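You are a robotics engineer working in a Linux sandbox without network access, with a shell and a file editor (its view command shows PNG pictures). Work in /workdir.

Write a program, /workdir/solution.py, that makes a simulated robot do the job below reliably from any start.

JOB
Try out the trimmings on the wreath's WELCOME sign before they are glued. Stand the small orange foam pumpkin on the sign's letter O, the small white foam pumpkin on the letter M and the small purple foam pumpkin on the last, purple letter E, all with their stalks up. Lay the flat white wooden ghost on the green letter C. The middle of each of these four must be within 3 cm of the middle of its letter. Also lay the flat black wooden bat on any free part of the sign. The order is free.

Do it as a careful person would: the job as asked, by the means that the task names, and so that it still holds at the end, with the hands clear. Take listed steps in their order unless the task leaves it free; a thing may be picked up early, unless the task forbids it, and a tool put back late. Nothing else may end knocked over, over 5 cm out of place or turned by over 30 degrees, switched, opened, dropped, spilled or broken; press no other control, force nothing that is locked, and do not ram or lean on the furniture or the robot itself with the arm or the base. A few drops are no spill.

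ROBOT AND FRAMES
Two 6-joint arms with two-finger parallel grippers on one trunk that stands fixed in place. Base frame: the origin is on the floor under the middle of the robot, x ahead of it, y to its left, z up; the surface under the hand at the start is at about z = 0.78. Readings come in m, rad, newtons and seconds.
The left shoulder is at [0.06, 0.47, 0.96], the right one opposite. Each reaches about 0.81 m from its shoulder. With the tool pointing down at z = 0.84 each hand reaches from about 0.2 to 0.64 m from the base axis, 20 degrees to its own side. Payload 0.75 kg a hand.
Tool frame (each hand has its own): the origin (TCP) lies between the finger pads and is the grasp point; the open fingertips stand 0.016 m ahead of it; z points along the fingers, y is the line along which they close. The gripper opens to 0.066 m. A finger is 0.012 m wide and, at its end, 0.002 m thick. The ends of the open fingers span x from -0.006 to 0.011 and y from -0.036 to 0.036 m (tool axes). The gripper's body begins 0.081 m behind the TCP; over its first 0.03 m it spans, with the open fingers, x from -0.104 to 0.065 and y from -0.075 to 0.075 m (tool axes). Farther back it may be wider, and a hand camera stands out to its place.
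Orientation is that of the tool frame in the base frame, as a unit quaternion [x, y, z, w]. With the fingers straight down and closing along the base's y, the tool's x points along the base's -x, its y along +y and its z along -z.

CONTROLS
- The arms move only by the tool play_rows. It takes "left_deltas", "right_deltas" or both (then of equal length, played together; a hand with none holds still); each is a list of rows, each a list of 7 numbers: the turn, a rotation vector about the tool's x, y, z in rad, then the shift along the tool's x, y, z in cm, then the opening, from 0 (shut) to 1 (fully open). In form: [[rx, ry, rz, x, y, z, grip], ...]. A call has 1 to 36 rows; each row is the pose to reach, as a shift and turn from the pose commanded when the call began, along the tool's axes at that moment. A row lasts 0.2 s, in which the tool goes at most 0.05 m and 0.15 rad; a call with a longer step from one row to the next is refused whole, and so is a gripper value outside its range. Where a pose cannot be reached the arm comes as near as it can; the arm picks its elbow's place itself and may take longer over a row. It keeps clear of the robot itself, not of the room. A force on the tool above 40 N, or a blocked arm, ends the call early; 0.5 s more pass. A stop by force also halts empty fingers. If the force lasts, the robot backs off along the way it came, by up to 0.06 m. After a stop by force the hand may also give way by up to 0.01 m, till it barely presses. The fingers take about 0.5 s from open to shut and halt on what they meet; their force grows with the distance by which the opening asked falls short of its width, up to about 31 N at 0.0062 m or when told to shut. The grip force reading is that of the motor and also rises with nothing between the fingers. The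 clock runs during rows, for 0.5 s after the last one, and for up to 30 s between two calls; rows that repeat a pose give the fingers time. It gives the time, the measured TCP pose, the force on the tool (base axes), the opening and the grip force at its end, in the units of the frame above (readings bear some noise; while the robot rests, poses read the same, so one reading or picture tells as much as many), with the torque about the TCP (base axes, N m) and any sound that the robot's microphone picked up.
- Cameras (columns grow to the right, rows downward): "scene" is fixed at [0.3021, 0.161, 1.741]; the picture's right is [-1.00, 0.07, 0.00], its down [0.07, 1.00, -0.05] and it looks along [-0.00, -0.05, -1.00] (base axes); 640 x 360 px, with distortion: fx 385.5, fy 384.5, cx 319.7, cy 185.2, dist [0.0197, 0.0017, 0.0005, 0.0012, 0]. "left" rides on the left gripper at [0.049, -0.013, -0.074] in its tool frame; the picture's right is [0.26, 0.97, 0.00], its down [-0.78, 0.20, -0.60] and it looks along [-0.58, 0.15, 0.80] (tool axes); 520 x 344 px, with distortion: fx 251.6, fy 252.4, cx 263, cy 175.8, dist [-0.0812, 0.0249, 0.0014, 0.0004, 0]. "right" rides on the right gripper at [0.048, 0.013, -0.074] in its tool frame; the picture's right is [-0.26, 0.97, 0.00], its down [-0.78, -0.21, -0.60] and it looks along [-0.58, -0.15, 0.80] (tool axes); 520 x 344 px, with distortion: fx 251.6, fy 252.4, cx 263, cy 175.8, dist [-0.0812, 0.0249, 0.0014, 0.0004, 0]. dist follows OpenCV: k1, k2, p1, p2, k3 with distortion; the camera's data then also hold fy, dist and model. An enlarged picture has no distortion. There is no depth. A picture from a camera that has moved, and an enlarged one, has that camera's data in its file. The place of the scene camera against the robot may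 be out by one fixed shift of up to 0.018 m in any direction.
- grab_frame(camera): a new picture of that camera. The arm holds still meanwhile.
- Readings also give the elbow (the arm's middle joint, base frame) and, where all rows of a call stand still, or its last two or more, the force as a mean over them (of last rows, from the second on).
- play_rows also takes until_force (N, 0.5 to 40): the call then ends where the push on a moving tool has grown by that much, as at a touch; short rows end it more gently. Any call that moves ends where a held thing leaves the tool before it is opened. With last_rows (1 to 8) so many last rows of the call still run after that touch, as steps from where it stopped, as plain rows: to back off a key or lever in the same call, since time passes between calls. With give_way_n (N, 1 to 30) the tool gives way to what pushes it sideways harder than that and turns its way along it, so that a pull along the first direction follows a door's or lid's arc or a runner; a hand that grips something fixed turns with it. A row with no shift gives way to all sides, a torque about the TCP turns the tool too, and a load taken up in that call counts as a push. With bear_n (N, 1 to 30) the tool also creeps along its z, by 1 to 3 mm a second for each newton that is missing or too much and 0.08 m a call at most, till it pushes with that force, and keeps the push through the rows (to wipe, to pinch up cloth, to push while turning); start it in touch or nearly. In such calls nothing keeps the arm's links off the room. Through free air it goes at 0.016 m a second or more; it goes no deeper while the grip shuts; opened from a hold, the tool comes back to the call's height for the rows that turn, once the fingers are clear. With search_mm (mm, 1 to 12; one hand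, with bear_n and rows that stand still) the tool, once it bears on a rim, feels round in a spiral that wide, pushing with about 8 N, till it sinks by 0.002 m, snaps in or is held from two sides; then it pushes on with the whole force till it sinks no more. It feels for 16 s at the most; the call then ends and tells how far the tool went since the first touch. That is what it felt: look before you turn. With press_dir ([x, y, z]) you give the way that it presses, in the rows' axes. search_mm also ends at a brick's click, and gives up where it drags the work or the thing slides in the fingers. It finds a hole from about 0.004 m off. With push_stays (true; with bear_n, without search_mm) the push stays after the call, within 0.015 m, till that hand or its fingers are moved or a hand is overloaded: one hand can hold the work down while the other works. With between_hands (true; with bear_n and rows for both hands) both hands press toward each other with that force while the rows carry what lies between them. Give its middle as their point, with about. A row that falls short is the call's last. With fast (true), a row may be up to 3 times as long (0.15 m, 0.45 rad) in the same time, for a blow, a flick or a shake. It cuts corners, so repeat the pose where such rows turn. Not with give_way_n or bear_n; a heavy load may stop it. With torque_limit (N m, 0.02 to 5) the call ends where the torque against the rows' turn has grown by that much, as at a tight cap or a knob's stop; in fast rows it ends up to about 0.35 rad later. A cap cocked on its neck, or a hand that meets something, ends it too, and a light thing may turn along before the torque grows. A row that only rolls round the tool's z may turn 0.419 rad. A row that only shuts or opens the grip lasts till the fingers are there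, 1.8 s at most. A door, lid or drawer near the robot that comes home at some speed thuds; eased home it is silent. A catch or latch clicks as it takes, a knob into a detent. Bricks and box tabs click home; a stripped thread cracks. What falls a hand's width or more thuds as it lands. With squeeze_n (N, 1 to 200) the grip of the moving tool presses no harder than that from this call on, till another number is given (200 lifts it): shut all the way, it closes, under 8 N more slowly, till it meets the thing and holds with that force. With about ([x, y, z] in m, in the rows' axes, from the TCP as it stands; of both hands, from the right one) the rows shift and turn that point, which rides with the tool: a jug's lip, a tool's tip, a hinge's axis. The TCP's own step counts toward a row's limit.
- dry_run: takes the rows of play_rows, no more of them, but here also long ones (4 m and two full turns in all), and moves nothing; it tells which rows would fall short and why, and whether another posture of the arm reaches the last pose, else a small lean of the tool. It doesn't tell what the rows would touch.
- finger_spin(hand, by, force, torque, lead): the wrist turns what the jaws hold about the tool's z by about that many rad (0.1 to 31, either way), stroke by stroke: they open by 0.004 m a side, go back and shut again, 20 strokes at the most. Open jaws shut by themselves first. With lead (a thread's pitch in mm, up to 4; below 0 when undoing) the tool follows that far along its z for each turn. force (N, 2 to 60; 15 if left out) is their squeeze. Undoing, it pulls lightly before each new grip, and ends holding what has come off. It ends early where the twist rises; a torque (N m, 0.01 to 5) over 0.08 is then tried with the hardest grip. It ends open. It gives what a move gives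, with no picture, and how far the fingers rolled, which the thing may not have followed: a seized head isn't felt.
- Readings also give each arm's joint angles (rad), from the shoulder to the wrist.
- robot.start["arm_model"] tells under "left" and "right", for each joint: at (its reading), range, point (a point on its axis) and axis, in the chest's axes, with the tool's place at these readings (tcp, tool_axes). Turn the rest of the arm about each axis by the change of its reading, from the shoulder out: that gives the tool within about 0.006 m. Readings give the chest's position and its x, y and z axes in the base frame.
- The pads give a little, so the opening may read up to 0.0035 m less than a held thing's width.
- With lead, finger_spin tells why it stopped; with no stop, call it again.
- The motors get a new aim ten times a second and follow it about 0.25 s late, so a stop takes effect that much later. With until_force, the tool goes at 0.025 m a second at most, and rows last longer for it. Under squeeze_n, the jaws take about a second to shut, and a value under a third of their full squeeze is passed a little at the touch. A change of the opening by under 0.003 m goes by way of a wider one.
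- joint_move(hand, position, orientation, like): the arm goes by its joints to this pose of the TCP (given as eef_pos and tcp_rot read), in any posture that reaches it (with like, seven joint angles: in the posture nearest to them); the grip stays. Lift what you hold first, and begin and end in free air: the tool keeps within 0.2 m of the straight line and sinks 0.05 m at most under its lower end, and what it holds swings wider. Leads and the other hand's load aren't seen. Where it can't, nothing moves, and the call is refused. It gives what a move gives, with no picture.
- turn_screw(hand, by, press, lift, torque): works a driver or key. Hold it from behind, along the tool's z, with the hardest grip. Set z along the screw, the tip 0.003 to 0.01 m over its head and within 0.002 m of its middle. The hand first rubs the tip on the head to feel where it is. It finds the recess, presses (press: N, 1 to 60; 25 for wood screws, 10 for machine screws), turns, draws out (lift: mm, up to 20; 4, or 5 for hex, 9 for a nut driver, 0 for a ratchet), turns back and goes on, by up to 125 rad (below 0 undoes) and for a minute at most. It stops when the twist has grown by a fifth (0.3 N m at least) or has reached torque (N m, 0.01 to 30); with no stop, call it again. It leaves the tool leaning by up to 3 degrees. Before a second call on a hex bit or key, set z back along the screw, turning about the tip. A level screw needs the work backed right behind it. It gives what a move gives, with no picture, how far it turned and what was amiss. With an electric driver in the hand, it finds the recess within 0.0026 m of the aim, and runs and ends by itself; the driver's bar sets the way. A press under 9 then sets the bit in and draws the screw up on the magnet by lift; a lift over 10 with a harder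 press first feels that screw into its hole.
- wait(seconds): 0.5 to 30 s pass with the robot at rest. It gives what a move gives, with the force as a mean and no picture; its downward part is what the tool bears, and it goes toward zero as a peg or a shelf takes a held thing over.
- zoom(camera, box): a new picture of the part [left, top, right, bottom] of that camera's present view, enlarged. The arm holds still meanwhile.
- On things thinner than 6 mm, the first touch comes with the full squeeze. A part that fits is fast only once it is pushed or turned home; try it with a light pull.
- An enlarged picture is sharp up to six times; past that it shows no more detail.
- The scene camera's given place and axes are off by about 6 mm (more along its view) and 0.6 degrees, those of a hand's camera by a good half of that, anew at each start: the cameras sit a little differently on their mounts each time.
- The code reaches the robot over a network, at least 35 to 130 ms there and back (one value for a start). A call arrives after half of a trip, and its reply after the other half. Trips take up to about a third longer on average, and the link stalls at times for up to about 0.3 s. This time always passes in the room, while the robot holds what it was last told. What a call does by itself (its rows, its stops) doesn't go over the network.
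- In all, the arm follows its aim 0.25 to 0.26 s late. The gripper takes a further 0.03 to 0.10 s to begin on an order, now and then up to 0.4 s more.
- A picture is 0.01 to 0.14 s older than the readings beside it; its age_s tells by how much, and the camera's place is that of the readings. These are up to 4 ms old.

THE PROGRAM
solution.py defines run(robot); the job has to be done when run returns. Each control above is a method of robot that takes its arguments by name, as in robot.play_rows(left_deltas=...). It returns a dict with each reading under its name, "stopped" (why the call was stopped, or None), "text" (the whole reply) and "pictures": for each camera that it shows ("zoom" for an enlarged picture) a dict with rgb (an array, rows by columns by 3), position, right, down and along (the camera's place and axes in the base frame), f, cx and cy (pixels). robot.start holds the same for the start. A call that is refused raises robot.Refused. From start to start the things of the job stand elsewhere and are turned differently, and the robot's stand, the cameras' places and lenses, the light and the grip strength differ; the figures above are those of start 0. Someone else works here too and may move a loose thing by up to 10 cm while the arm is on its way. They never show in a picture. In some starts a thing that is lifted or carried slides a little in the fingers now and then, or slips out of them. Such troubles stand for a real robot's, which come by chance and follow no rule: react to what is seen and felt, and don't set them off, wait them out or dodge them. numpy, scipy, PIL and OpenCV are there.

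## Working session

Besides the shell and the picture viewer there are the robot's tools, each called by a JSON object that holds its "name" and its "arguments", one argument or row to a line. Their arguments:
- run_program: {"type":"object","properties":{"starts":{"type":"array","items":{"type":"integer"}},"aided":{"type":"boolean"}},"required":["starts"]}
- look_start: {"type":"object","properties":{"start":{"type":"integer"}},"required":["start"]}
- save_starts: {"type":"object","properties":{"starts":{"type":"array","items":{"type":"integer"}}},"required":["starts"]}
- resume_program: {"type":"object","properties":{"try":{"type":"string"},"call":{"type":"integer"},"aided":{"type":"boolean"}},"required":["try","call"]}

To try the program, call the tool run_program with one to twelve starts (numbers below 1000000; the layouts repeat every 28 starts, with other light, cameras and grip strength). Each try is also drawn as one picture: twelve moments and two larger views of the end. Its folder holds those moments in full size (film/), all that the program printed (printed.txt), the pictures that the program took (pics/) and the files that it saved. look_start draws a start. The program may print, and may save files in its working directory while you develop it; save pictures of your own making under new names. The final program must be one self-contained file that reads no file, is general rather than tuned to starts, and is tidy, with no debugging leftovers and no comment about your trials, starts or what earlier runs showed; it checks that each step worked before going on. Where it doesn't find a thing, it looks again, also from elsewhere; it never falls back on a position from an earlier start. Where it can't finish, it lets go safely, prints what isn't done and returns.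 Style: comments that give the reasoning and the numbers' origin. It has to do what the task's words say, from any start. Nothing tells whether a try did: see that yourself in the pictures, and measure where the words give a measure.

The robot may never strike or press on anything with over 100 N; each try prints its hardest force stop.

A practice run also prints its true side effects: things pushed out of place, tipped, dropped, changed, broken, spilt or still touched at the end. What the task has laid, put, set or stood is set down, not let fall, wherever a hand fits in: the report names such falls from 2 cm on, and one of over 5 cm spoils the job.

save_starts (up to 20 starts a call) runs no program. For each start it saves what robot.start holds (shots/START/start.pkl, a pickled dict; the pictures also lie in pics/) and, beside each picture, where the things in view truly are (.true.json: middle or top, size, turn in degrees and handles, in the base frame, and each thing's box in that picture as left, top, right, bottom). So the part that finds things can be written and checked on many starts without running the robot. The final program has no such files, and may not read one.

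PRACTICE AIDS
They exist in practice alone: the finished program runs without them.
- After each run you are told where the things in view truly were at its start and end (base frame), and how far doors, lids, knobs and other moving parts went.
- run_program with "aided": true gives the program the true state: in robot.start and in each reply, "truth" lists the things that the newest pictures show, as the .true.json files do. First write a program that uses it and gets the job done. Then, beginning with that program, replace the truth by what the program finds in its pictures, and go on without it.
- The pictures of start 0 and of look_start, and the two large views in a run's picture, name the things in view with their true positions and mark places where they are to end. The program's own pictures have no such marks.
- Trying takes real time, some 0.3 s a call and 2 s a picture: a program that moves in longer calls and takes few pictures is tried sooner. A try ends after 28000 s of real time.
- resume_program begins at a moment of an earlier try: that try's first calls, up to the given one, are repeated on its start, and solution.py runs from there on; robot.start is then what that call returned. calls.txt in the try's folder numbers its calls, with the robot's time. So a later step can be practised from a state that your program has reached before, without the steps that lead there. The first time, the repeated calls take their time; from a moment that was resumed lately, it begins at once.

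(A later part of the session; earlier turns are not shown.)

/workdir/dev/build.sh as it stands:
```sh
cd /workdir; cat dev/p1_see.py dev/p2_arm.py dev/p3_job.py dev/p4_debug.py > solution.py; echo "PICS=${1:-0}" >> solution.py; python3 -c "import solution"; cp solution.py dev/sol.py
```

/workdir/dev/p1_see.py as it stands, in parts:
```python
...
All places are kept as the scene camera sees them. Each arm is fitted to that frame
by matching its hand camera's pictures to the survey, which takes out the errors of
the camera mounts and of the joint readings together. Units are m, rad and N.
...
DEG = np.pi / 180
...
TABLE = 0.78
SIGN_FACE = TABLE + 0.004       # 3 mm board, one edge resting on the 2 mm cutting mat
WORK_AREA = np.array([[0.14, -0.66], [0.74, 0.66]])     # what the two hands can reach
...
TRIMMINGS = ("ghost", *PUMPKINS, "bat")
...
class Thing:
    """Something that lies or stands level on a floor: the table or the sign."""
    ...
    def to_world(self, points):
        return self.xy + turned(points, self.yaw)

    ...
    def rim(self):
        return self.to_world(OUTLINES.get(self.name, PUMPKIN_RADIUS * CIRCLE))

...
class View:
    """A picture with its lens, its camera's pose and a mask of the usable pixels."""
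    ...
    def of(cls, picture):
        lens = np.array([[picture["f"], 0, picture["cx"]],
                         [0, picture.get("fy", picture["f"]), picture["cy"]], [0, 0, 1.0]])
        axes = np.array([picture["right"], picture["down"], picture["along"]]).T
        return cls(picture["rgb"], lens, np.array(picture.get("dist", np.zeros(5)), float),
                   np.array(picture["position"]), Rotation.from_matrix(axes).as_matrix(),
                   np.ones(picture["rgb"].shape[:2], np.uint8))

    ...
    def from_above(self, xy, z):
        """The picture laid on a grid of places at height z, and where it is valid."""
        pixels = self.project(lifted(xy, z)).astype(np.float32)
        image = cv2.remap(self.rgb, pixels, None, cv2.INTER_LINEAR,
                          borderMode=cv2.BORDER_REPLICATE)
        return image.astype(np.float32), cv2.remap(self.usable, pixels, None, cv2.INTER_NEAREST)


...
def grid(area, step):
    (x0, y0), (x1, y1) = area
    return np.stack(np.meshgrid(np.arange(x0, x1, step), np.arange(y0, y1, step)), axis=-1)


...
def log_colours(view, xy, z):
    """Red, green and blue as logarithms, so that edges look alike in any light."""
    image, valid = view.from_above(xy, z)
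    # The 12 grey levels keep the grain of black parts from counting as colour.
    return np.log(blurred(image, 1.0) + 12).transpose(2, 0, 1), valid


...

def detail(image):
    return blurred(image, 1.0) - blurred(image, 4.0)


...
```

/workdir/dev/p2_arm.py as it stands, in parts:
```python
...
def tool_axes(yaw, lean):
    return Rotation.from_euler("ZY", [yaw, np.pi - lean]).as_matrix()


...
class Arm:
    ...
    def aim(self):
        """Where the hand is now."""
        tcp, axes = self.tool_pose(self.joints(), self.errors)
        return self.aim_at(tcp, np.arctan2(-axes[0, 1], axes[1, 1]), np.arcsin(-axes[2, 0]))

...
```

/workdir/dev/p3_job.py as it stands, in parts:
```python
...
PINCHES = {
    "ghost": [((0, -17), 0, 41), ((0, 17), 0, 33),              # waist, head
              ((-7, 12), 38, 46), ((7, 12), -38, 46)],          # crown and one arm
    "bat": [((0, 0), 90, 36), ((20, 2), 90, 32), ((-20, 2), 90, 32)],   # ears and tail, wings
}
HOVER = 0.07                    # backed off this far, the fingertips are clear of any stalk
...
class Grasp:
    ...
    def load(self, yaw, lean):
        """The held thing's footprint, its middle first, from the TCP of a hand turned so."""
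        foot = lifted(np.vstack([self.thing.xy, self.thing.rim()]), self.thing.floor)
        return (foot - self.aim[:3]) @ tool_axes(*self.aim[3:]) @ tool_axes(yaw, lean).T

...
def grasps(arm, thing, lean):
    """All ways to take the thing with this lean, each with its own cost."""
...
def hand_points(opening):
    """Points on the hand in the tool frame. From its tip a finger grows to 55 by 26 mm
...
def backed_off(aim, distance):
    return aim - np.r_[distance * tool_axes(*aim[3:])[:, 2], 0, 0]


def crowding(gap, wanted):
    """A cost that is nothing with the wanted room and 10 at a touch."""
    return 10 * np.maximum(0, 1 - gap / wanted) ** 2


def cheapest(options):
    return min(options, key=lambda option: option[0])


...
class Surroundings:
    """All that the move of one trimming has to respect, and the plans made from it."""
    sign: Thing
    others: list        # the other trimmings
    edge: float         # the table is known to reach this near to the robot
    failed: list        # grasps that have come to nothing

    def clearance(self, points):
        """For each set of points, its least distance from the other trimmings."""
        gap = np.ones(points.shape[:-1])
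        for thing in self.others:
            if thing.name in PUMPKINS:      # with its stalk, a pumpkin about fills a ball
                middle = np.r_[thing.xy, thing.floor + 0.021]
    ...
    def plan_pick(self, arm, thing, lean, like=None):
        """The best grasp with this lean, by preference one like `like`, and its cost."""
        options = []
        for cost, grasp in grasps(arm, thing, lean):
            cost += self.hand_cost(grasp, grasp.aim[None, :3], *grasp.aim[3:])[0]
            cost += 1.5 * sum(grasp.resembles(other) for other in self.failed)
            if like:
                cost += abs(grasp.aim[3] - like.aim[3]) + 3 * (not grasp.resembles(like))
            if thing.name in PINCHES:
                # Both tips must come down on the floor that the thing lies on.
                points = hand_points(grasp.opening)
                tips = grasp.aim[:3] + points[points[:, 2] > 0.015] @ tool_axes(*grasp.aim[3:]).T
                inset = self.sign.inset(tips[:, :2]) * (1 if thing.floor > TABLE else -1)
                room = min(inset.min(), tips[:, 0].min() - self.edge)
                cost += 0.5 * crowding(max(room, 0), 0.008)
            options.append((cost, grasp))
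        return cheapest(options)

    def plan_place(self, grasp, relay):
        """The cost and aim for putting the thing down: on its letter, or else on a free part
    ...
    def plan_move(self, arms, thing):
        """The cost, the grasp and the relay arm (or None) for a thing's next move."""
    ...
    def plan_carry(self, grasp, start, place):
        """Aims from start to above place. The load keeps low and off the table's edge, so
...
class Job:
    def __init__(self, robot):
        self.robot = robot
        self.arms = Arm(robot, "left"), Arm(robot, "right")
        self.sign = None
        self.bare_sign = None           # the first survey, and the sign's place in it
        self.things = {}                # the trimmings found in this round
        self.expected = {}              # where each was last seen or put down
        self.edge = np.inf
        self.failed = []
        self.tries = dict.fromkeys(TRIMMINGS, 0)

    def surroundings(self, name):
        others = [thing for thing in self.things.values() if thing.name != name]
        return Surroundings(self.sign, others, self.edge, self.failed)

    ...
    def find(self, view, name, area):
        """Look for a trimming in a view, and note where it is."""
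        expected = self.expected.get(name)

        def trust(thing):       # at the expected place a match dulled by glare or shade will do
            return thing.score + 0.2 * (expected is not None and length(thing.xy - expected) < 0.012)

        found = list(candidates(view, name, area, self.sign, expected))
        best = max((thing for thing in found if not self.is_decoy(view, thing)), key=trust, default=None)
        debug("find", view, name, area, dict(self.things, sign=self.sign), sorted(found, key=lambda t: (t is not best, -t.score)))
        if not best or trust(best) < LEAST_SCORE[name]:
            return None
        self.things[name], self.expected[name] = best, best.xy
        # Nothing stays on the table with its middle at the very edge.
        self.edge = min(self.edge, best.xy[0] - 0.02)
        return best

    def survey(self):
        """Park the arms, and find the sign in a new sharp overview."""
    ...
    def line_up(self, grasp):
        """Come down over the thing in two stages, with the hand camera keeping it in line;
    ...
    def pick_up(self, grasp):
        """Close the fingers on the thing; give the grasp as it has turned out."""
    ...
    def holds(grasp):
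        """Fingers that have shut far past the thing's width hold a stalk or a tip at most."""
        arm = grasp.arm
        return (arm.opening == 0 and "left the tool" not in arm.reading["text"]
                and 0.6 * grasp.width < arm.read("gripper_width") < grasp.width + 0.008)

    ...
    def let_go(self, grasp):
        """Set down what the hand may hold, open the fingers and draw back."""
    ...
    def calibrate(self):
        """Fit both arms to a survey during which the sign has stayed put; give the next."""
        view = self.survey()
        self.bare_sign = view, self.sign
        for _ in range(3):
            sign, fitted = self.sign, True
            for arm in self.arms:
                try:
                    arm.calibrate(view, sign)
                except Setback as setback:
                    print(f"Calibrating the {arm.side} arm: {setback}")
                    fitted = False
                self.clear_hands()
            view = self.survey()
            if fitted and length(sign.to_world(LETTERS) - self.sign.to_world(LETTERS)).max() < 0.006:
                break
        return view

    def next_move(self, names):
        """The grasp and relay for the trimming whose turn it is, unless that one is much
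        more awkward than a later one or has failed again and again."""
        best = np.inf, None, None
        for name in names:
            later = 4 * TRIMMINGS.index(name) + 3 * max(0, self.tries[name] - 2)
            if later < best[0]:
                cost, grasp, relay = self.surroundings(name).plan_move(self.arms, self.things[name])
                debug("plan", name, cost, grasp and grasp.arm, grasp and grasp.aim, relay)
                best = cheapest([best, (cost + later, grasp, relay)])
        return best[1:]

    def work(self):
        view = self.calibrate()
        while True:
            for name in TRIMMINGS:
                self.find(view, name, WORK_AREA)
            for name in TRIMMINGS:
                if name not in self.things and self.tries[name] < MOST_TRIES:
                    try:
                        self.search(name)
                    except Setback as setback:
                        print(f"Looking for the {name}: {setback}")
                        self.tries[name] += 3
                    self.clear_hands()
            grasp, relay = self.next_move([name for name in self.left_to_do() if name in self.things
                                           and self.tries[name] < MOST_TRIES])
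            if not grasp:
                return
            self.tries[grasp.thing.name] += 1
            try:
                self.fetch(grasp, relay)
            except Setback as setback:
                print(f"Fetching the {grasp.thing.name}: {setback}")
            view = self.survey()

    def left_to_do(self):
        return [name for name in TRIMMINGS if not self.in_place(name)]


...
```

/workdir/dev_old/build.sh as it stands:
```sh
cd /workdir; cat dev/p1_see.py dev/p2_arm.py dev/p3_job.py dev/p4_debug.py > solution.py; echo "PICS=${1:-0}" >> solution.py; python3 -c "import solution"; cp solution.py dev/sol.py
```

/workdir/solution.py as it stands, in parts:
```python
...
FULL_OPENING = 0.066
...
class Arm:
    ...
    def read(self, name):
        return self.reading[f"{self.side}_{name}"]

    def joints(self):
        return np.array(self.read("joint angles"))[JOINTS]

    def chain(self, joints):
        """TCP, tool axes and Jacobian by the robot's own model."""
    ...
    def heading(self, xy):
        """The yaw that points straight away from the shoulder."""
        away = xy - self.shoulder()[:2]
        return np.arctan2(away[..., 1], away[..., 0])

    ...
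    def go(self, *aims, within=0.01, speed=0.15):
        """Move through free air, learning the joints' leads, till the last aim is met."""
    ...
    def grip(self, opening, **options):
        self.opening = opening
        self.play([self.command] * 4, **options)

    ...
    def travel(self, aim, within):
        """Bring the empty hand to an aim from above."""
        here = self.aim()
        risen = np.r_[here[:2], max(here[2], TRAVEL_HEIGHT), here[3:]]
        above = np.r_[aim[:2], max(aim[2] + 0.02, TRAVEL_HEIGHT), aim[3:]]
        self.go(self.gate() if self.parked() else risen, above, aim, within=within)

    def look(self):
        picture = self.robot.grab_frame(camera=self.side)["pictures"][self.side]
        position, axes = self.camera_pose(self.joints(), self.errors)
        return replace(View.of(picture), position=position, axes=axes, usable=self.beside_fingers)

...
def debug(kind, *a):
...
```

```bash
cd /workdir; nproc; cat > dev/plan28.py <<'EOF'
import sys,json,glob,pickle,time,numpy as np
sys.path.insert(0,'dev'); import sol as S
from dataclasses import replace
from multiprocessing import Pool
class R: pass
def layout(k):
    r=R(); r.start=pickle.load(open(f'shots/{k}/start.pkl','rb'))
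    ts={}
    for kk in (k,k+28):
      for f in glob.glob(f'shots/{kk}/pics/*.true.json'):
        for t in json.load(open(f))['things']:
            if t['name'] in ('wooden ghost','wooden bat','welcome sign','foam pumpkin'): ts[(t['name'],round(t['centre'][1],2))]=t
    job=S.Job(r)
    mk=lambda n,t:S.Thing(n,np.array(t['centre'][:2]),t['yaw']*S.DEG,S.TABLE,1,True)
    ps=sorted([t for t in ts.values() if t['name']=='foam pumpkin'],key=lambda t:t['centre'][1])
    for n,t in zip(S.PUMPKINS,ps): job.things[n]=mk(n,t)
    for t in ts.values():
        n=t['name'].split()[1]
        if n=='sign': job.sign=mk(n,t)
        elif n!='pumpkin': job.things[n]=mk(n,t)
    job.edge=min(t.xy[0] for t in job.things.values())-0.02
    return job
def one(k):
    job=layout(k); out='%2d n%d '%(k,len(job.things)); t0=time.process_time()
    for _ in range(9):
        names=[n for n in job.left_to_do() if n in job.things]
        if not names: break
        g,relay=job.next_move(names)
        if not g: out+=' STUCK %s'%names; break
        n=g.thing.name; su=job.surroundings(n); job.tries[n]+=1
        c1=su.plan_pick(g.arm,g.thing,g.aim[4])[0]; c2,pl=su.plan_place(g,relay)
        way=su.plan_carry(g,g.aim,pl)
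        out+='| %s%s %s %.1f+%.1f L%d/%d%s%s '%(n[:2],'%d'%(g.width*1000) if n in S.PINCHES else '',g.arm.side[0],c1,c2,round(g.aim[4]/S.DEG),round(pl[4]/S.DEG),' R' if relay else '',' HIGH' if way[1][2]>0.855 else '')
        job.things[n]=replace(g.thing,xy=(pl[:3]+g.load(*pl[3:])[0])[:2],yaw=g.thing.yaw+pl[3]-g.aim[3],floor=S.SIGN_FACE)
    return out+' %.0fs'%(time.process_time()-t0)
if __name__=='__main__':
    for o in Pool(4).map(one,range(28)): print(o)
EOF
OMP_NUM_THREADS=1 python3 dev/plan28.py
```

```text
2
 0 n5 | gh41 l 0.3+0.1 L5/5 | pu r 0.0+0.0 L0/0 | wh r 0.0+0.2 L5/5 | or l 0.0+0.4 L20/20 | ba36 l 0.2+0.0 L0/0  10s
 1 n5 | pu r 0.0+0.2 L5/5 | gh41 l 5.3+0.4 L5/10 | wh r 0.0+0.4 L20/20 | or l 0.0+1.2 L25/25 | ba36 l 0.1+0.0 L0/0  12s
 2 n5 | gh41 l 0.8+0.1 L0/0 | wh l 0.0+0.1 L15/15 | pu r 0.0+1.0 L20/20 R | pu l 0.0+0.2 L10/10 | or l 0.0+0.4 L0/0 | ba36 l 0.7+0.3 L5/5  12s
 3 n5 | gh41 l 0.2+0.1 L0/0 | pu r 0.0+0.6 L0/0 R | pu l 0.0+0.0 L5/5 | wh l 0.5+0.3 L25/25 | or l 0.3+1.1 L0/0 | ba36 l 0.1+0.1 L5/5  9s
 4 n5 | gh41 l 0.0+0.0 L0/0 | wh l 0.2+0.0 L0/0 | pu r 0.0+0.5 L5/5 R | pu l 0.0+0.2 L5/5 | or l 0.0+0.7 L0/0 | ba36 l 0.0+0.1 L0/0  11s
 5 n5 | pu r 0.0+0.0 L0/0 | gh41 l 5.2+0.8 L5/15 | wh r 0.0+0.2 L0/0 | or r 0.0+0.8 L15/15 | ba36 l 0.3+0.1 L0/0  11s
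 6 n5 | gh41 l 0.1+0.0 L0/0 | pu r 0.0+0.0 L5/5 | wh l 0.0+0.1 L20/20 | or l 0.0+0.4 L10/10 | ba36 l 0.5+0.1 L0/0  10s
 7 n5 | gh41 l 0.1+0.1 L0/0 | pu r 0.0+0.1 L0/0 | wh l 0.0+0.0 L15/15 | or l 0.0+0.2 L0/0 | ba32 l 1.3+0.1 L0/0  9s
 8 n5 | gh41 l 0.2+0.1 L5/5 | pu r 0.0+0.1 L0/0 | wh r 0.0+0.3 L10/10 | or l 0.0+0.5 L15/15 | ba36 l 0.2+0.1 L0/0  8s
 9 n5 | gh41 l 0.3+0.1 L5/5 | pu r 0.0+1.8 L0/0 R | pu l 0.0+0.0 L20/20 | or l 0.0+1.2 L0/0 | wh l 0.0+1.5 L35/35 | ba36 l 0.4+0.9 L5/15  14s
10 n5 | gh41 l 0.2+0.4 L5/10 | pu r 0.0+0.0 L0/0 | wh r 0.0+0.1 L0/0 | or r 0.0+1.0 L10/10 | ba32 l 1.4+0.1 L0/0  9s
11 n5 | gh41 l 0.3+0.2 L0/0 | pu r 0.0+0.0 L5/5 | wh r 0.0+0.3 L15/15 | or l 0.0+0.0 L10/10 | ba36 l 0.1+0.1 L0/0  9s
12 n5 | gh41 l 0.4+0.5 L5/10 | pu r 0.0+0.0 L0/0 | wh r 0.0+0.1 L0/0 | or r 0.0+1.1 L10/10 | ba32 l 1.2+0.1 L0/0  9s
13 n5 | gh41 l 0.3+0.1 L5/5 | pu r 0.0+0.0 L0/0 | wh r 0.0+0.2 L10/10 | or l 0.0+0.4 L15/15 | ba32 l 2.9+0.0 L0/0  8s
14 n5 | gh46 l 3.5+0.0 L0/0 | pu r 0.0+0.9 L0/0 R | pu l 0.0+0.0 L10/10 | wh l 1.6+0.2 L10/10 | or l 0.2+0.1 L0/0 | ba36 l 0.0+0.4 L5/10  9s
15 n5 | gh33 l 1.1+0.1 L0/0 | pu r 0.0+1.6 L0/0 R | pu l 0.0+0.0 L15/15 | wh l 0.2+0.5 L30/30 | or l 0.1+1.1 L0/0 | ba32 l 1.1+1.1 L5/20  11s
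16 n5 | gh41 l 0.2+1.1 L5/20 | pu r 0.0+0.0 L10/10 | wh r 0.0+0.4 L20/20 | or l 0.0+0.6 L25/25 | ba36 l 0.7+0.2 L0/0  10s
17 n5 | gh41 l 5.1+0.8 L5/15 | wh l 0.7+0.0 L25/25 | pu r 0.0+2.5 L0/0 R | pu l 0.0+0.1 L25/25 | or l 0.0+1.1 L0/0 | ba36 l 0.3+1.6 L5/25  14s
18 n5 | gh41 l 0.2+0.4 L5/10 | pu r 0.0+0.0 L0/0 | wh r 0.0+0.2 L10/10 | or l 0.0+0.6 L20/20 | ba36 l 0.0+0.0 L0/0  10s
19 n5 | gh46 l 1.0+0.0 L5/5 | pu r 0.0+0.0 L0/0 | wh r 0.0+0.1 L5/5 | or l 0.0+0.1 L10/10 | ba36 l 0.7+0.2 L0/0  9s
20 n5 | gh41 l 0.1+0.0 L5/5 | pu r 0.0+0.0 L0/0 | wh r 0.0+0.2 L5/5 | or l 0.0+0.3 L20/20 | ba36 l 5.6+0.1 L0/0  9s
21 n5 | gh33 l 1.3+0.1 L5/5 | pu r 0.0+0.0 L0/0 | wh r 0.1+0.3 L5/5 | or l 0.0+1.1 L15/15 | ba36 l 0.1+0.1 L0/0  8s
22 n5 | gh46 l 1.1+0.0 L0/0 | pu r 0.0+0.0 L15/15 | wh l 0.3+0.2 L0/0 | or l 0.0+0.1 L0/0 | ba36 l 0.6+0.1 L0/0  8s
23 n5 | gh41 l 0.3+0.4 L5/10 | wh l 0.0+0.0 L20/20 | pu r 0.0+2.0 L10/10 R | pu l 0.0+0.0 L20/20 | or l 0.0+0.7 L0/0 | ba36 l 0.0+0.8 L5/15  13s
24 n5 | gh41 l 0.1+0.1 L5/5 | wh l 0.0+0.1 L0/0 | pu l 0.0+0.1 L35/35 HIGH | or l 0.0+0.4 L0/0 | ba36 l 0.0+0.8 L5/15  10s
25 n5 | gh46 l 1.0+0.0 L5/5 | pu r 0.0+0.0 L20/20 | wh l 0.0+0.0 L25/25 | or l 0.0+0.1 L10/10 | ba36 l 0.0+0.1 L0/0  9s
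26 n5 | gh41 l 0.2+0.1 L0/0 | pu r 0.0+0.0 L30/30 | wh l 0.0+0.0 L20/20 | or l 0.0+0.2 L0/0 | ba36 l 0.0+0.0 L0/0  10s
27 n5 | gh41 l 0.3+0.2 L0/0 | wh l 0.0+0.1 L25/25 | pu r 0.0+1.1 L5/5 R | pu l 0.0+0.2 L10/10 | or l 0.0+0.1 L0/0 | ba36 l 0.6+0.4 L5/10  11s
```

```bash
cd /workdir; cat > dev/showplan.py <<'EOF'
import sys,cv2,numpy as np
sys.path.insert(0,'dev'); from plan28 import *
ims=[]
for k,n in ((1,'ghost'),(5,'ghost'),(17,'ghost'),(20,'bat'),(13,'bat'),(14,'ghost')):
    job=layout(k); su=job.surroundings(n); c,g,_=su.plan_move(job.arms,job.things[n]); t=job.things[n]
    im=np.full((400,400,3),255,'uint8'); px=lambda p:np.round((np.array(p)[...,:2]-t.xy)*2000+200).astype(np.int32)
    cv2.polylines(im,[px(job.sign.to_world(S.SIGN_HALF*[[1,1],[1,-1],[-1,-1],[-1,1]]))],True,(0,0,160))
    for o in job.things.values(): cv2.polylines(im,[px(o.rim())],True,(0,0,0))
    cv2.polylines(im,[px([[job.edge,-1],[job.edge,1]])],False,(200,0,0))
    P=S.hand_points(g.opening); P=g.aim[:3]+P[P[:,2]>0.015]@S.tool_axes(*g.aim[3:]).T
    for p in px(P): cv2.circle(im,tuple(map(int,p)),2,(0,150,0),-1)
    cv2.putText(im,'%d %.1f %s'%(k,c,np.round(t.xy*1000)),(5,15),0,.5,(0,0,0)); ims.append(im)
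cv2.imwrite('m.png',np.vstack([np.hstack(ims[:3]),np.hstack(ims[3:])]))
EOF
python3 dev/showplan.py
```

```text
(no output)
```

View /workdir/m.png

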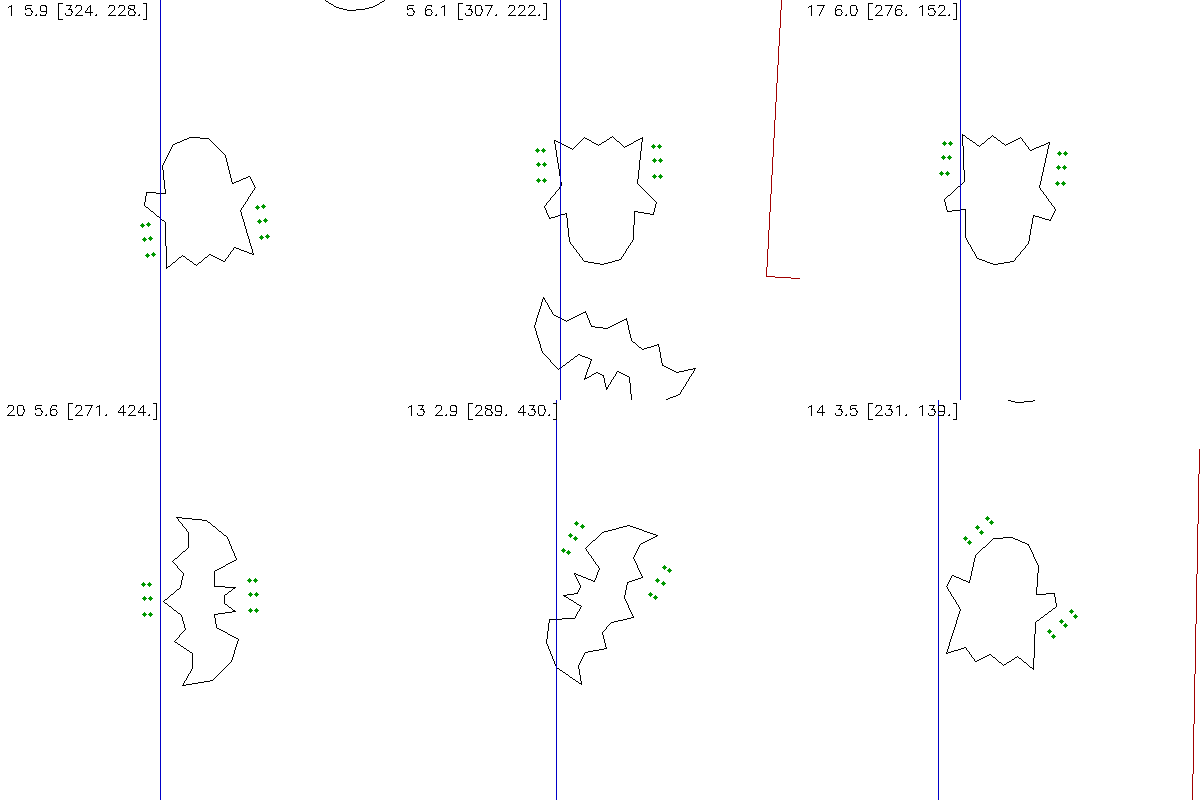

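```bash
cd /workdir; cat > dev/edge.py <<'EOF'
import sys,cv2,numpy as np
sys.path.insert(0,'dev'); from plan28 import *
def table_edge(view, start):
    xy = S.grid([(0.15, -0.3), (start+0.01, 0.4)], 0.001)
    colours, valid = S.log_colours(view, xy, S.TABLE)
    steps = np.median(colours[0, :, 8:] - colours[0, :, :-8], axis=0)
    return xy[0, 4:-4, 0], steps
ims=[]
for k in range(28):
    job=layout(k); v=S.View.of(job.robot.start['pictures']['scene'])
    im,_=v.from_above(S.grid([(0.15,-0.3),(0.36,0.5)],0.002)[:,:105],S.TABLE); im=np.ascontiguousarray(im[...,::-1].astype('uint8'))
    x,st=table_edge(v,job.edge+0.02)
    e=x[np.nonzero(np.abs(st)>0.15)[0][-1]] if (np.abs(st)>0.15).any() else 0
    cv2.line(im,(int((e-.15)*500),0),(int((e-.15)*500),40),(0,0,255)); cv2.line(im,(int((e-.15)*500),190),(int((e-.15)*500),200),(0,0,255)); cv2.line(im,(int((e-.15)*500),380),(int((e-.15)*500),400),(0,0,255))
    cv2.putText(im,'%d'%k,(70,15),0,.5,(0,255,0)); ims.append(im)
    print(k,'%.3f'%e,'gap %.0f'%(1000*(job.edge+.02-e)),end=' | ')
cv2.imwrite('m.png',np.vstack([np.hstack(ims[:14]),np.hstack(ims[14:])]))
EOF
python3 dev/edge.py
```

```text
0 0.263 gap 14 | 1 0.309 gap 15 | 2 0.254 gap 42 | 3 0.211 gap 20 | 4 0.215 gap 25 | 5 0.250 gap 57 | 6 0.236 gap 39 | 7 0.253 gap 39 | 8 0.173 gap 122 | 9 0.218 gap 43 | 10 0.237 gap 48 | 11 0.259 gap 43 | 12 0.244 gap 41 | 13 0.256 gap 31 | 14 0.194 gap 26 | 15 0.201 gap 38 | 16 0.311 gap 24 | 17 0.260 gap 16 | 18 0.247 gap 30 | 19 0.248 gap 28 | 20 0.246 gap 25 | 21 0.215 gap 12 | 22 0.202 gap 27 | 23 0.251 gap 28 | 24 0.263 gap 30 | 25 0.270 gap 26 | 26 0.305 gap 23 | 27 0.264 gap 11 | 
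```

View /workdir/m.png

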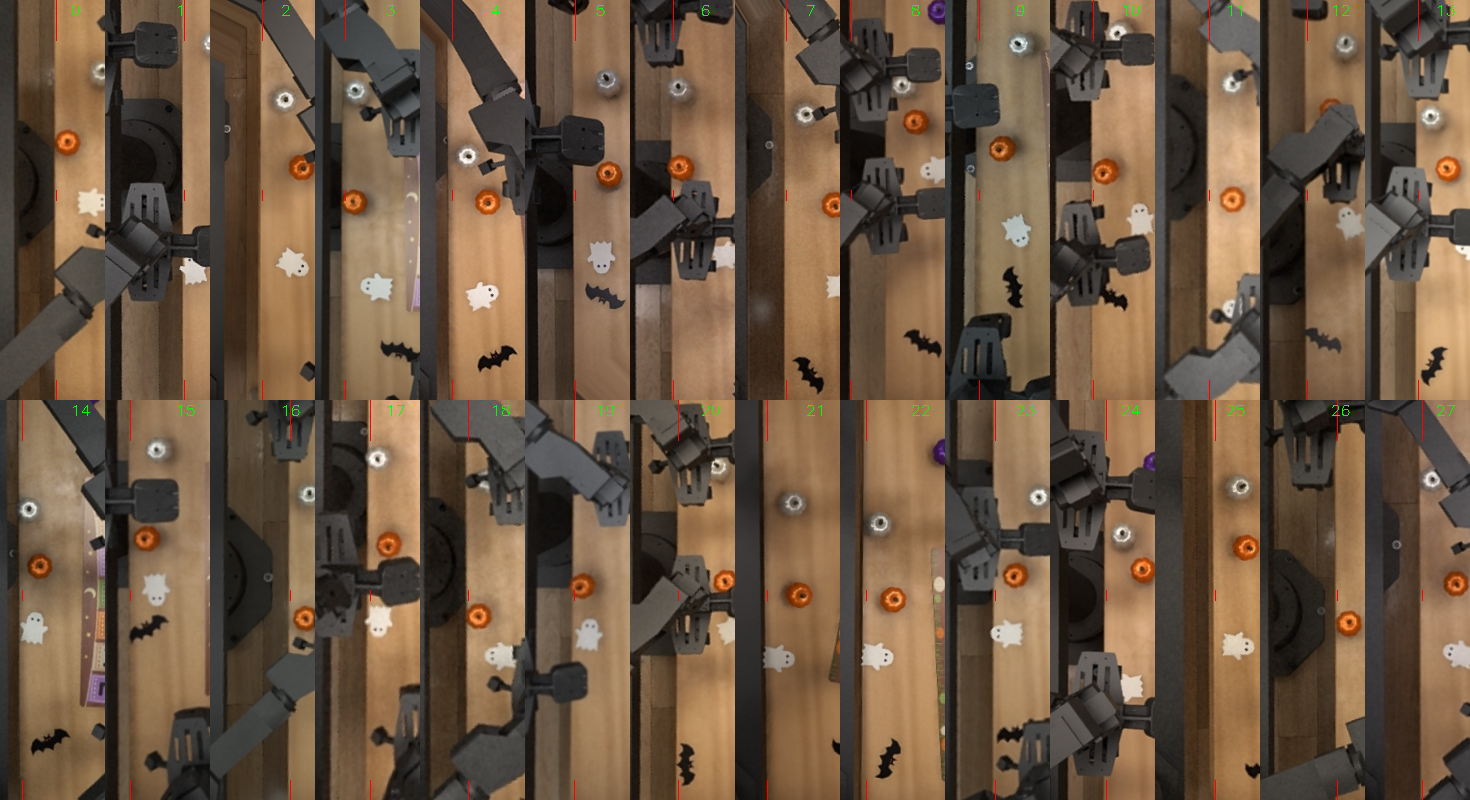

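```bash
cd /workdir; python3 - <<'EOF'
s=open('dev/p1_see.py').read()
s=s.replace('''def detail(image):''','''def table_edge(view, sign):
    """The x of the table's near edge: the last step up in brightness before the sign, as
    floor and robot are much darker than the table's top."""
    xy = grid([(WORK_AREA[0, 0], -0.3), (sign.xy[0] - 0.1, 0.4)], 0.001)
    (red, _, _), _ = log_colours(view, xy, TABLE)
    steps = np.median(red[:, 6:] - red[:, :-6], axis=0)
    return xy[0, :-6, 0][steps > 0.2].max(initial=WORK_AREA[0, 0])


def detail(image):''')
open('dev/p1_see.py','w').write(s)
s=open('dev/p3_job.py').read()
s=s.replace("edge: float         # the table is known to reach this near to the robot","edge: float         # the x of the table's near edge")
s=s.replace('''                cost += 0.5 * crowding(max(room, 0), 0.008)
''','''                cost += np.interp(room, [-0.015, 0, 0.008], [6, 3, 0])
''')
s=s.replace('''        # Nothing stays on the table with its middle at the very edge.
        self.edge = min(self.edge, best.xy[0] - 0.02)
''','')
s=s.replace("        self.edge = np.inf\n","        self.edge = None\n")
s=s.replace("        self.bare_sign = view, self.sign\n","        self.bare_sign, self.edge = (view, self.sign), table_edge(view, self.sign)\n        debug(\"edge\", self.edge)\n")
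a=s.index('    def next_move('); b=s.index('    def work(')
s=s[:a]+'''    def next_move(self, names):
        """The grasp and relay for the trimming whose turn it is, unless that one is hemmed
        in (a cost over 7) or has failed again and again."""
        best = np.inf, None, None
        for name in names:
            turn = 0.5 * TRIMMINGS.index(name) + max(0, self.tries[name] - 3)
            if turn < best[0]:
                cost, grasp, relay = self.surroundings(name).plan_move(self.arms, self.things[name])
                debug("plan", name, cost, grasp and grasp.arm, grasp and grasp.aim, relay)
                best = cheapest([best, (turn + max(0, cost - 7), grasp, relay)])
        return best[1:]

'''+s[b:]
open('dev/p3_job.py','w').write(s)
s=open('dev/plan28.py').read()
s=s.replace("job.edge=min(t.xy[0] for t in job.things.values())-0.02","job.edge=0.305 if k in (1,16,26) else 0.205 if k in (3,4,9,14,15,21,22) else 0.255")
open('dev/plan28.py','w').write(s)
EOF
bash dev/build.sh; OMP_NUM_THREADS=1 python3 dev/plan28.py
cat > dev/x_pinch.py <<'EOF'

def _run(robot):
    job = Job(robot)
    view = job.survey()
    job.bare_sign, job.edge = (view, job.sign), table_edge(view, job.sign)
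    for name in TRIMMINGS: job.find(view, name, WORK_AREA)
    arm = job.arms[0]
    arm.calibrate(view, job.sign)
    ALL = dict(PINCHES)
    def sync():
        if not arm.command_known:
            tcp, axes = arm.chain(arm.joints())[:2]
            arm.reading = robot.joint_move(hand=arm.side, position=tcp.tolist(), like=list(arm.read("joint angles")), orientation=Rotation.from_matrix(axes).as_quat().tolist())
            arm.command, arm.command_known = (tcp, axes), True
    for name, k, lean, tilt in (("ghost", 1, 0, 0), ("ghost", 2, 0, 0), ("ghost", 3, 5, 0), ("ghost", 1, 5, 15), ("ghost", 0, 5, 20), ("bat", 1, 0, 0), ("bat", 2, 5, 15), ("bat", 0, 5, 20)):
        PINCHES[name] = [ALL[name][k]]
        cost, grasp = job.surroundings(name).plan_pick(arm, job.things[name], lean * DEG)
        try:
            grasp = job.line_up(grasp)
            try:
                grasp = job.pick_up(grasp)
                low = arm.aim()
                arm.go(low + [0, 0, 0.022, 0, 0], low + [0.02, 0.0, 0.03, 0.5, 0], low + [0.005, 0, 0.035, 0, tilt * DEG], speed=0.1)
                debug("grip", arm, name, low)
                arm.look()
                debug("RESULT", name, k, lean, tilt, job.holds(grasp))
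            finally:
                job.let_go(grasp)
                debug("expected", job.expected[name] * 1000)
        except Setback as e:
            debug("RESULT", name, k, lean, tilt, str(e)[:70])
        arm.opening = FULL_OPENING
        sync()
    name = "orange pumpkin"
    for l0, l1 in ((-15, 30), (-25, 45), (-35, 60)):
        try:
            t = job.things[name]
            yaw = arm.heading(t.xy)
            grasp = min((g for _, g in grasps(arm, t, l0 * DEG)), key=lambda g: abs(g.aim[3] - yaw + 60 * DEG))
            arm.travel(backed_off(grasp.aim, HOVER), within=0.005)
            arm.go(backed_off(grasp.aim, 0.04), within=0.003)
            grasp = job.pick_up(grasp)
            a = arm.aim()
            xy = job.sign.to_world([0.06 if job.sign.yaw > 0 else -0.06, 0])
            arm.go(a + [0, 0, 0.04, 0, 0], np.r_[xy, a[2] + 0.04, a[3], l1 * DEG], np.r_[xy, SIGN_FACE + 0.036, a[3], l1 * DEG], within=0.003)
            arm.grip(FULL_OPENING)
        except Setback as e:
            debug("RESULT", name, l0, l1, str(e)[:70])
        view = job.survey()
        for n in TRIMMINGS: job.find(view, n, WORK_AREA)
        debug("RESULT", l0, l1, job.things.get(name))
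        if name not in job.things: break
EOF
cat dev/x_pinch.py >> solution.py
```

```text
 0 n5 | gh41 l 0.3+0.1 L5/5 | pu r 0.0+0.0 L0/0 | wh r 0.0+0.2 L5/5 | or l 0.0+0.4 L20/20 | ba36 l 0.2+0.0 L0/0  10s
 1 n5 | gh41 l 5.3+0.4 L5/10 | pu r 0.0+0.2 L5/5 | wh r 0.0+0.4 L20/20 | or l 0.0+1.2 L25/25 | ba36 l 0.1+0.0 L0/0  11s
 2 n5 | gh41 l 0.5+0.1 L0/0 | pu r 0.0+1.0 L20/20 R | pu l 0.0+0.0 L10/10 | wh l 0.0+0.2 L15/15 | or l 0.0+0.4 L0/0 | ba36 l 0.7+0.3 L5/5  10s
 3 n5 | gh41 l 0.2+0.1 L0/0 | pu r 0.0+0.6 L0/0 R | pu l 0.0+0.0 L5/5 | wh l 0.5+0.3 L25/25 | or l 0.3+1.1 L0/0 | ba36 l 0.1+0.1 L5/5  10s
 4 n5 | gh41 l 0.0+0.0 L0/0 | pu r 0.0+0.5 L5/5 R | pu l 0.0+0.0 L5/5 | wh l 0.2+0.1 L0/0 | or l 0.0+0.7 L0/0 | ba36 l 0.0+0.1 L0/0  9s
 5 n5 | gh41 l 0.2+0.8 L5/15 | pu r 0.0+0.0 L0/0 | wh r 0.0+0.2 L0/0 | or r 0.0+0.8 L15/15 | ba36 l 0.3+0.1 L0/0  10s
 6 n5 | gh41 l 0.1+0.0 L0/0 | pu r 0.0+0.0 L5/5 | wh l 0.0+0.1 L20/20 | or l 0.0+0.4 L10/10 | ba36 l 0.5+0.1 L0/0  10s
 7 n5 | gh41 l 0.1+0.1 L0/0 | pu r 0.0+0.1 L0/0 | wh l 0.0+0.0 L15/15 | or l 0.0+0.2 L0/0 | ba36 l 0.3+0.1 L0/0  10s
 8 n5 | gh41 l 0.2+0.1 L5/5 | pu r 0.0+0.1 L0/0 | wh r 0.0+0.3 L10/10 | or l 0.0+0.5 L15/15 | ba36 l 0.2+0.1 L0/0  9s
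 9 n5 | gh41 l 0.3+0.1 L5/5 | pu r 0.0+1.8 L0/0 R | pu l 0.0+0.0 L20/20 | wh l 0.0+1.3 L35/35 | or l 0.0+1.2 L0/0 | ba36 l 0.4+0.9 L5/15  12s
10 n5 | gh41 l 0.2+0.4 L5/10 | pu r 0.0+0.0 L0/0 | wh r 0.0+0.1 L0/0 | or r 0.0+1.0 L10/10 | ba36 l 0.5+0.1 L0/0  10s
11 n5 | gh41 l 0.3+0.2 L0/0 | pu r 0.0+0.0 L5/5 | wh r 0.0+0.3 L15/15 | or l 0.0+0.0 L10/10 | ba36 l 0.1+0.1 L0/0  10s
12 n5 | gh41 l 0.4+0.5 L5/10 | pu r 0.0+0.0 L0/0 | wh r 0.0+0.1 L0/0 | or r 0.0+1.1 L10/10 | ba36 l 0.2+0.1 L0/0  10s
13 n5 | gh41 l 0.6+0.1 L5/5 | pu r 0.0+0.0 L0/0 | wh r 0.0+0.2 L10/10 | or l 0.0+0.4 L15/15 | ba36 l 0.9+0.0 L0/0  9s
14 n5 | gh46 l 3.5+0.0 L0/0 | pu r 0.0+0.9 L0/0 R | pu l 0.0+0.0 L10/10 | wh l 1.6+0.2 L10/10 | or l 0.2+0.1 L0/0 | ba36 l 0.0+0.4 L5/10  9s
15 n5 | gh41 l 0.1+0.1 L0/0 | pu r 0.0+1.6 L0/0 R | pu l 0.0+0.0 L15/15 | wh l 0.2+0.5 L30/30 | or l 0.1+1.1 L0/0 | ba36 l 0.4+1.1 L0/15  10s
16 n5 | gh41 l 0.2+1.1 L5/20 | pu r 0.0+0.0 L10/10 | wh r 0.0+0.4 L20/20 | or l 0.0+0.6 L25/25 | ba36 l 0.7+0.2 L0/0  11s
17 n5 | gh41 l 4.8+0.8 L5/15 | pu r 0.0+2.5 L0/0 R | pu l 0.0+0.0 L25/25 | wh l 0.7+0.3 L25/25 | or l 0.0+1.1 L0/0 | ba36 l 0.3+1.6 L5/25  12s
18 n5 | gh41 l 0.2+0.4 L5/10 | pu r 0.0+0.0 L0/0 | wh r 0.0+0.2 L10/10 | or l 0.0+0.6 L20/20 | ba36 l 0.0+0.0 L0/0  11s
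19 n5 | gh46 l 1.0+0.0 L5/5 | pu r 0.0+0.0 L0/0 | wh r 0.0+0.1 L5/5 | or l 0.0+0.1 L10/10 | ba36 l 0.7+0.2 L0/0  10s
20 n5 | gh41 l 0.1+0.0 L5/5 | pu r 0.0+0.0 L0/0 | wh r 0.0+0.2 L5/5 | or l 0.0+0.3 L20/20 | ba36 l 6.0+0.1 L0/0  10s
21 n5 | gh33 l 1.3+0.1 L5/5 | pu r 0.0+0.0 L0/0 | wh r 0.1+0.3 L5/5 | or l 0.0+1.1 L15/15 | ba36 l 0.1+0.1 L0/0  9s
22 n5 | gh46 l 1.1+0.0 L0/0 | pu r 0.0+0.0 L15/15 | wh l 0.3+0.2 L0/0 | or l 0.0+0.1 L0/0 | ba36 l 0.6+0.1 L0/0  9s
23 n5 | gh41 l 0.3+0.4 L5/10 | pu r 0.0+2.0 L10/10 R | pu l 0.0+0.0 L20/20 | wh l 0.0+0.1 L20/20 | or l 0.0+0.7 L0/0 | ba36 l 0.0+0.8 L5/15  12s
24 n5 | gh41 l 0.1+0.1 L5/5 | pu l 0.0+0.1 L35/35 | wh l 0.0+0.1 L0/0 | or l 0.0+0.4 L0/0 | ba36 l 0.0+0.8 L5/15  9s
25 n5 | gh41 l 0.3+0.1 L0/0 | pu r 0.0+0.0 L20/20 | wh l 0.0+0.0 L25/25 | or l 0.0+1.3 L10/10 | ba36 l 0.0+0.1 L0/0  11s
26 n5 | gh41 l 0.2+0.1 L0/0 | pu r 0.0+0.0 L30/30 | wh l 0.0+0.0 L20/20 | or l 0.0+0.2 L0/0 | ba36 l 0.0+0.0 L0/0  12s
27 n5 | gh41 l 0.3+0.2 L0/0 | pu r 0.0+1.1 L5/5 R | pu l 0.0+0.0 L10/10 | wh l 0.0+0.3 L25/25 | or l 0.0+0.1 L0/0 | ba36 l 0.6+0.4 L5/10  11s
```

{"name": "run_program", "arguments": {
  "starts": [2,9],
  "aided": true
}}

```text
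start 2: the program ran to its end; ended at 349 s after 182 calls; force stops 0; side effects: pumpkin tipped; picture: runs/013_start2/film.png
truly, at the start (base frame, m): wooden ghost middle [0.318, 0.225, 0.781], turned -58.0 degrees; welcome sign middle [0.483, 0.127, 0.783], turned 91.0 degrees; wooden bat middle [0.387, 0.385, 0.781], turned -104.0 degrees; foam pumpkin middle [0.296, -0.103, 0.804], turned -110.0 degrees; sign face top [0.482, 0.248, 0.784], turned 90.0 degrees; foam pumpkin middle [0.33, 0.03, 0.804], turned -90.0 degrees; foam pumpkin middle [0.444, -0.359, 0.804], turned 150.0 degrees
truly, at the end (base frame, m): wooden ghost middle [0.346, 0.233, 0.781], turned -61.0 degrees; welcome sign middle [0.484, 0.127, 0.783], turned 91.0 degrees; wooden bat middle [0.401, 0.381, 0.783], turned -100.0 degrees; foam pumpkin middle [0.296, -0.103, 0.804], turned -110.0 degrees; sign face top [0.482, 0.248, 0.784], turned 90.0 degrees; foam pumpkin middle [0.486, 0.191, 0.808], turned -128.0 degrees; foam pumpkin middle [0.444, -0.359, 0.804], turned 150.0 degrees

start 9: the program ran to its end; ended at 275 s after 151 calls; force stops 0; side effects: pumpkin tipped; picture: runs/013_start9/film.png
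truly, at the start (base frame, m): wooden ghost middle [0.287, 0.169, 0.781], turned -24.0 degrees; welcome sign middle [0.42, 0.035, 0.783], turned 86.0 degrees; wooden bat middle [0.281, 0.281, 0.781], turned 77.0 degrees; foam pumpkin middle [0.296, -0.202, 0.804], turned -122.0 degrees; sign face top [0.428, 0.157, 0.784], turned 86.0 degrees; foam pumpkin middle [0.261, 0.002, 0.804], turned -91.0 degrees; foam pumpkin middle [0.35, -0.366, 0.804], turned 9.0 degrees; tied mesh curl middle [0.727, 0.158, 0.824], its own corners [[0.708, 0.218, 0.803], [0.774, 0.131, 0.826], [0.759, 0.115, 0.824], [0.67, 0.172, 0.812]], 82% lying open
truly, at the end (base frame, m): wooden ghost middle [0.291, 0.141, 0.781], turned 8.0 degrees; welcome sign middle [0.42, 0.035, 0.783], turned 86.0 degrees; wooden bat middle [0.293, 0.266, 0.781], turned 60.0 degrees; foam pumpkin middle [0.296, -0.202, 0.804], turned -122.0 degrees; sign face top [0.428, 0.157, 0.784], turned 86.0 degrees; foam pumpkin middle [0.43, 0.1, 0.811], turned -78.0 degrees; foam pumpkin middle [0.35, -0.366, 0.804], turned 9.0 degrees; flat striped mesh piece middle [0.562, 0.6, 0.782], its own corners [[0.467, 0.727, 0.787], [0.467, 0.473, 0.79], [0.657, 0.473, 0.79], [0.658, 0.727, 0.787]], 100% lying open; small bowl middle [0.61, -0.73, 0.801], turned -90.0 degrees
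```

```bash
cd /workdir; for r in runs/013_start2 runs/013_start9; do echo == $r; grep -E 'RESULT|expected|edge|!!| H |orange' $r/out.txt | grep -v '^  grip' | cut -c1-170; done
```

```text
== runs/013_start2
  find#4 S orange pumpkin [328.8  31.2] yaw -186 score 1.13/0.00 up 1 same 0.00
  find#6 H ghost [316.8 225.2] yaw -58 score 0.88/0.28 up 1 same 0.00
  find#7 H ghost [316. 226.] yaw -58 score 0.89/0.43 up 1 same 0.00
  RESULT ghost 1 0 0 True
  expected [321.9 226.2]
  find#8 H ghost [318.7 227.4] yaw -60 score 0.95/0.32 up 1 same 0.00
  find#9 H ghost [318.7 226.6] yaw -60 score 0.95/0.33 up 1 same 0.00
  RESULT ghost 2 0 0 True
  expected [324.3 225.2]
  find#10 H ghost [322.3 227.2] yaw -60 score 0.96/0.32 up 1 same 0.00
  find#11 H ghost [323.5 227.2] yaw -61 score 0.92/0.35 up 1 same 0.00
  RESULT ghost 3 5 0 True
  expected [323.9 228.1]
  find#12 H ghost [323.1 228.1] yaw -61 score 0.90/0.39 up 1 same 0.00
  find#13 H ghost [323.5 228.1] yaw -61 score 0.88/0.37 up 1 same 0.00
  RESULT ghost 1 5 15 True
  expected [334.1 230.9]
  find#14 H ghost [333.5 230.1] yaw -61 score 0.96/0.29 up 1 same 0.00
  find#15 H ghost [334.3 230.1] yaw -61 score 0.96/0.48 up 1 same 0.00
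  RESULT ghost 0 5 20 True
  expected [343.7 233.4]
  find#16 H bat [384.4 384.8] yaw -104 score 0.78/0.35 up 1 same 0.00
  find#17 H bat [384.4 384.8] yaw -104 score 0.76/0.35 up 1 same 0.00
  expected [384.4 384.8]
  RESULT bat 1 0 0 the fingers missed it
  find#18 H bat [389.6 382.8] yaw -100 score 0.75/0.50 up 1 same 0.00
  find#19 H bat [389.6 382.8] yaw -100 score 0.77/0.48 up 1 same 0.00
  RESULT bat 2 5 15 True
  expected [394.5 388.5]
  find#20 H bat [393.6 389.6] yaw -90 score 0.91/0.39 up 1 same 0.00
  find#21 H bat [393.6 390.4] yaw -90 score 0.92/0.41 up 1 same 0.00
  find#22 H bat [393.6 391.2] yaw -92 score 0.90/0.42 up 1 same 0.00
  RESULT bat 0 5 20 True
  expected [397.8 384.7]
  find#27 S orange pumpkin [478.8 199.6] yaw -186 score 0.91/0.50 up 1 same 0.18
  RESULT -15 30 Thing(name='orange pumpkin', xy=array([0.5, 0.2]), yaw=np.float64(-3.246312408709453), floor=0.784, score=np.float32(0.9115637), upright=np.True_)
  find#33 S orange pumpkin [465.2 218. ] yaw -186 score 0.88/0.00 up 0 same 0.17
  RESULT -25 45 Thing(name='orange pumpkin', xy=array([0.5, 0.2]), yaw=np.float64(-3.246312408709453), floor=0.784, score=np.float32(0.8766316), upright=np.False_)
  find#39 S orange pumpkin [470.8 189.2] yaw -186 score 0.65/0.39 up 0 same 0.59
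  RESULT -35 60 None
== runs/013_start9
  find#4 S orange pumpkin [270.8  -6. ] yaw -186 score 1.13/0.00 up 1 same 0.00
  find#6 H ghost [296.4 161.2] yaw -23 score 0.96/0.38 up 1 same 0.00
  find#7 H ghost [296.4 162. ] yaw -23 score 0.96/0.33 up 1 same 0.00
  RESULT ghost 1 0 0 True
  expected [300.1 162.8]
  find#8 H ghost [298.1 160.8] yaw -21 score 0.95/0.26 up 1 same 0.00
  find#9 H ghost [298.9 161.6] yaw -21 score 0.95/0.37 up 1 same 0.00
  RESULT ghost 2 0 0 True
  expected [301.6 163.2]
  find#10 H ghost [302.4 159.6] yaw -23 score 0.94/0.29 up 1 same 0.00
  find#11 H ghost [302.4 160.8] yaw -23 score 0.93/0.31 up 1 same 0.00
!! ['stopped in row 6 (left hand): the held thing left the tool'] t 114.8
  expected [302.4 160.8]
  RESULT ghost 3 5 0 stopped in row 6 (left hand): the held thing left the tool; the comman
  find#12 H ghost [304.  163.6] yaw -16 score 0.95/0.34 up 1 same 0.00
  find#13 H ghost [303.6 164.4] yaw -16 score 0.95/0.35 up 1 same 0.00
!! ['stopped in row 1 (left hand): the held thing left the tool'] t 137.1
  expected [303.6 164.4]
  RESULT ghost 1 5 15 stopped in row 1 (left hand): the held thing left the tool; the comman
  find#14 H ghost [294.8 137.6] yaw -4 score 0.96/0.34 up 1 same 0.00
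  find#15 H ghost [294.8 138.4] yaw -4 score 0.89/0.30 up 1 same 0.00
  find#16 H ghost [294.  137.6] yaw -4 score 0.89/0.38 up 1 same 0.00
!! ['stopped in row 13 (left hand): the held thing left the tool'] t 161.6
  expected [294.  137.6]
  RESULT ghost 0 5 20 stopped in row 13 (left hand): the held thing left the tool; the comma
  find#17 H bat [290.  273.2] yaw 78 score 0.94/0.42 up 1 same 0.00
  find#18 H bat [289.2 274.4] yaw 78 score 0.94/0.43 up 1 same 0.00
  RESULT bat 1 0 0 True
  expected [295.8 273.3]
  find#19 H bat [294.4 273.6] yaw 78 score 0.80/0.42 up 1 same 0.00
  find#20 H bat [294.8 274.4] yaw 78 score 0.76/0.29 up 1 same 0.00
  RESULT bat 2 5 15 True
  expected [295.  270.1]
  find#21 H bat [302.8 264.4] yaw 57 score 0.94/0.42 up 1 same 0.00
  find#22 H bat [302.  264.4] yaw 57 score 0.94/0.45 up 1 same 0.00
  find#23 H bat [302.8 264.4] yaw 57 score 0.94/0.45 up 1 same 0.00
  RESULT bat 0 5 20 True
  expected [303.2 259.3]
  find#28 S orange pumpkin [436.   93.2] yaw -186 score 0.84/0.00 up 0 same 0.18
  RESULT -15 30 None
```

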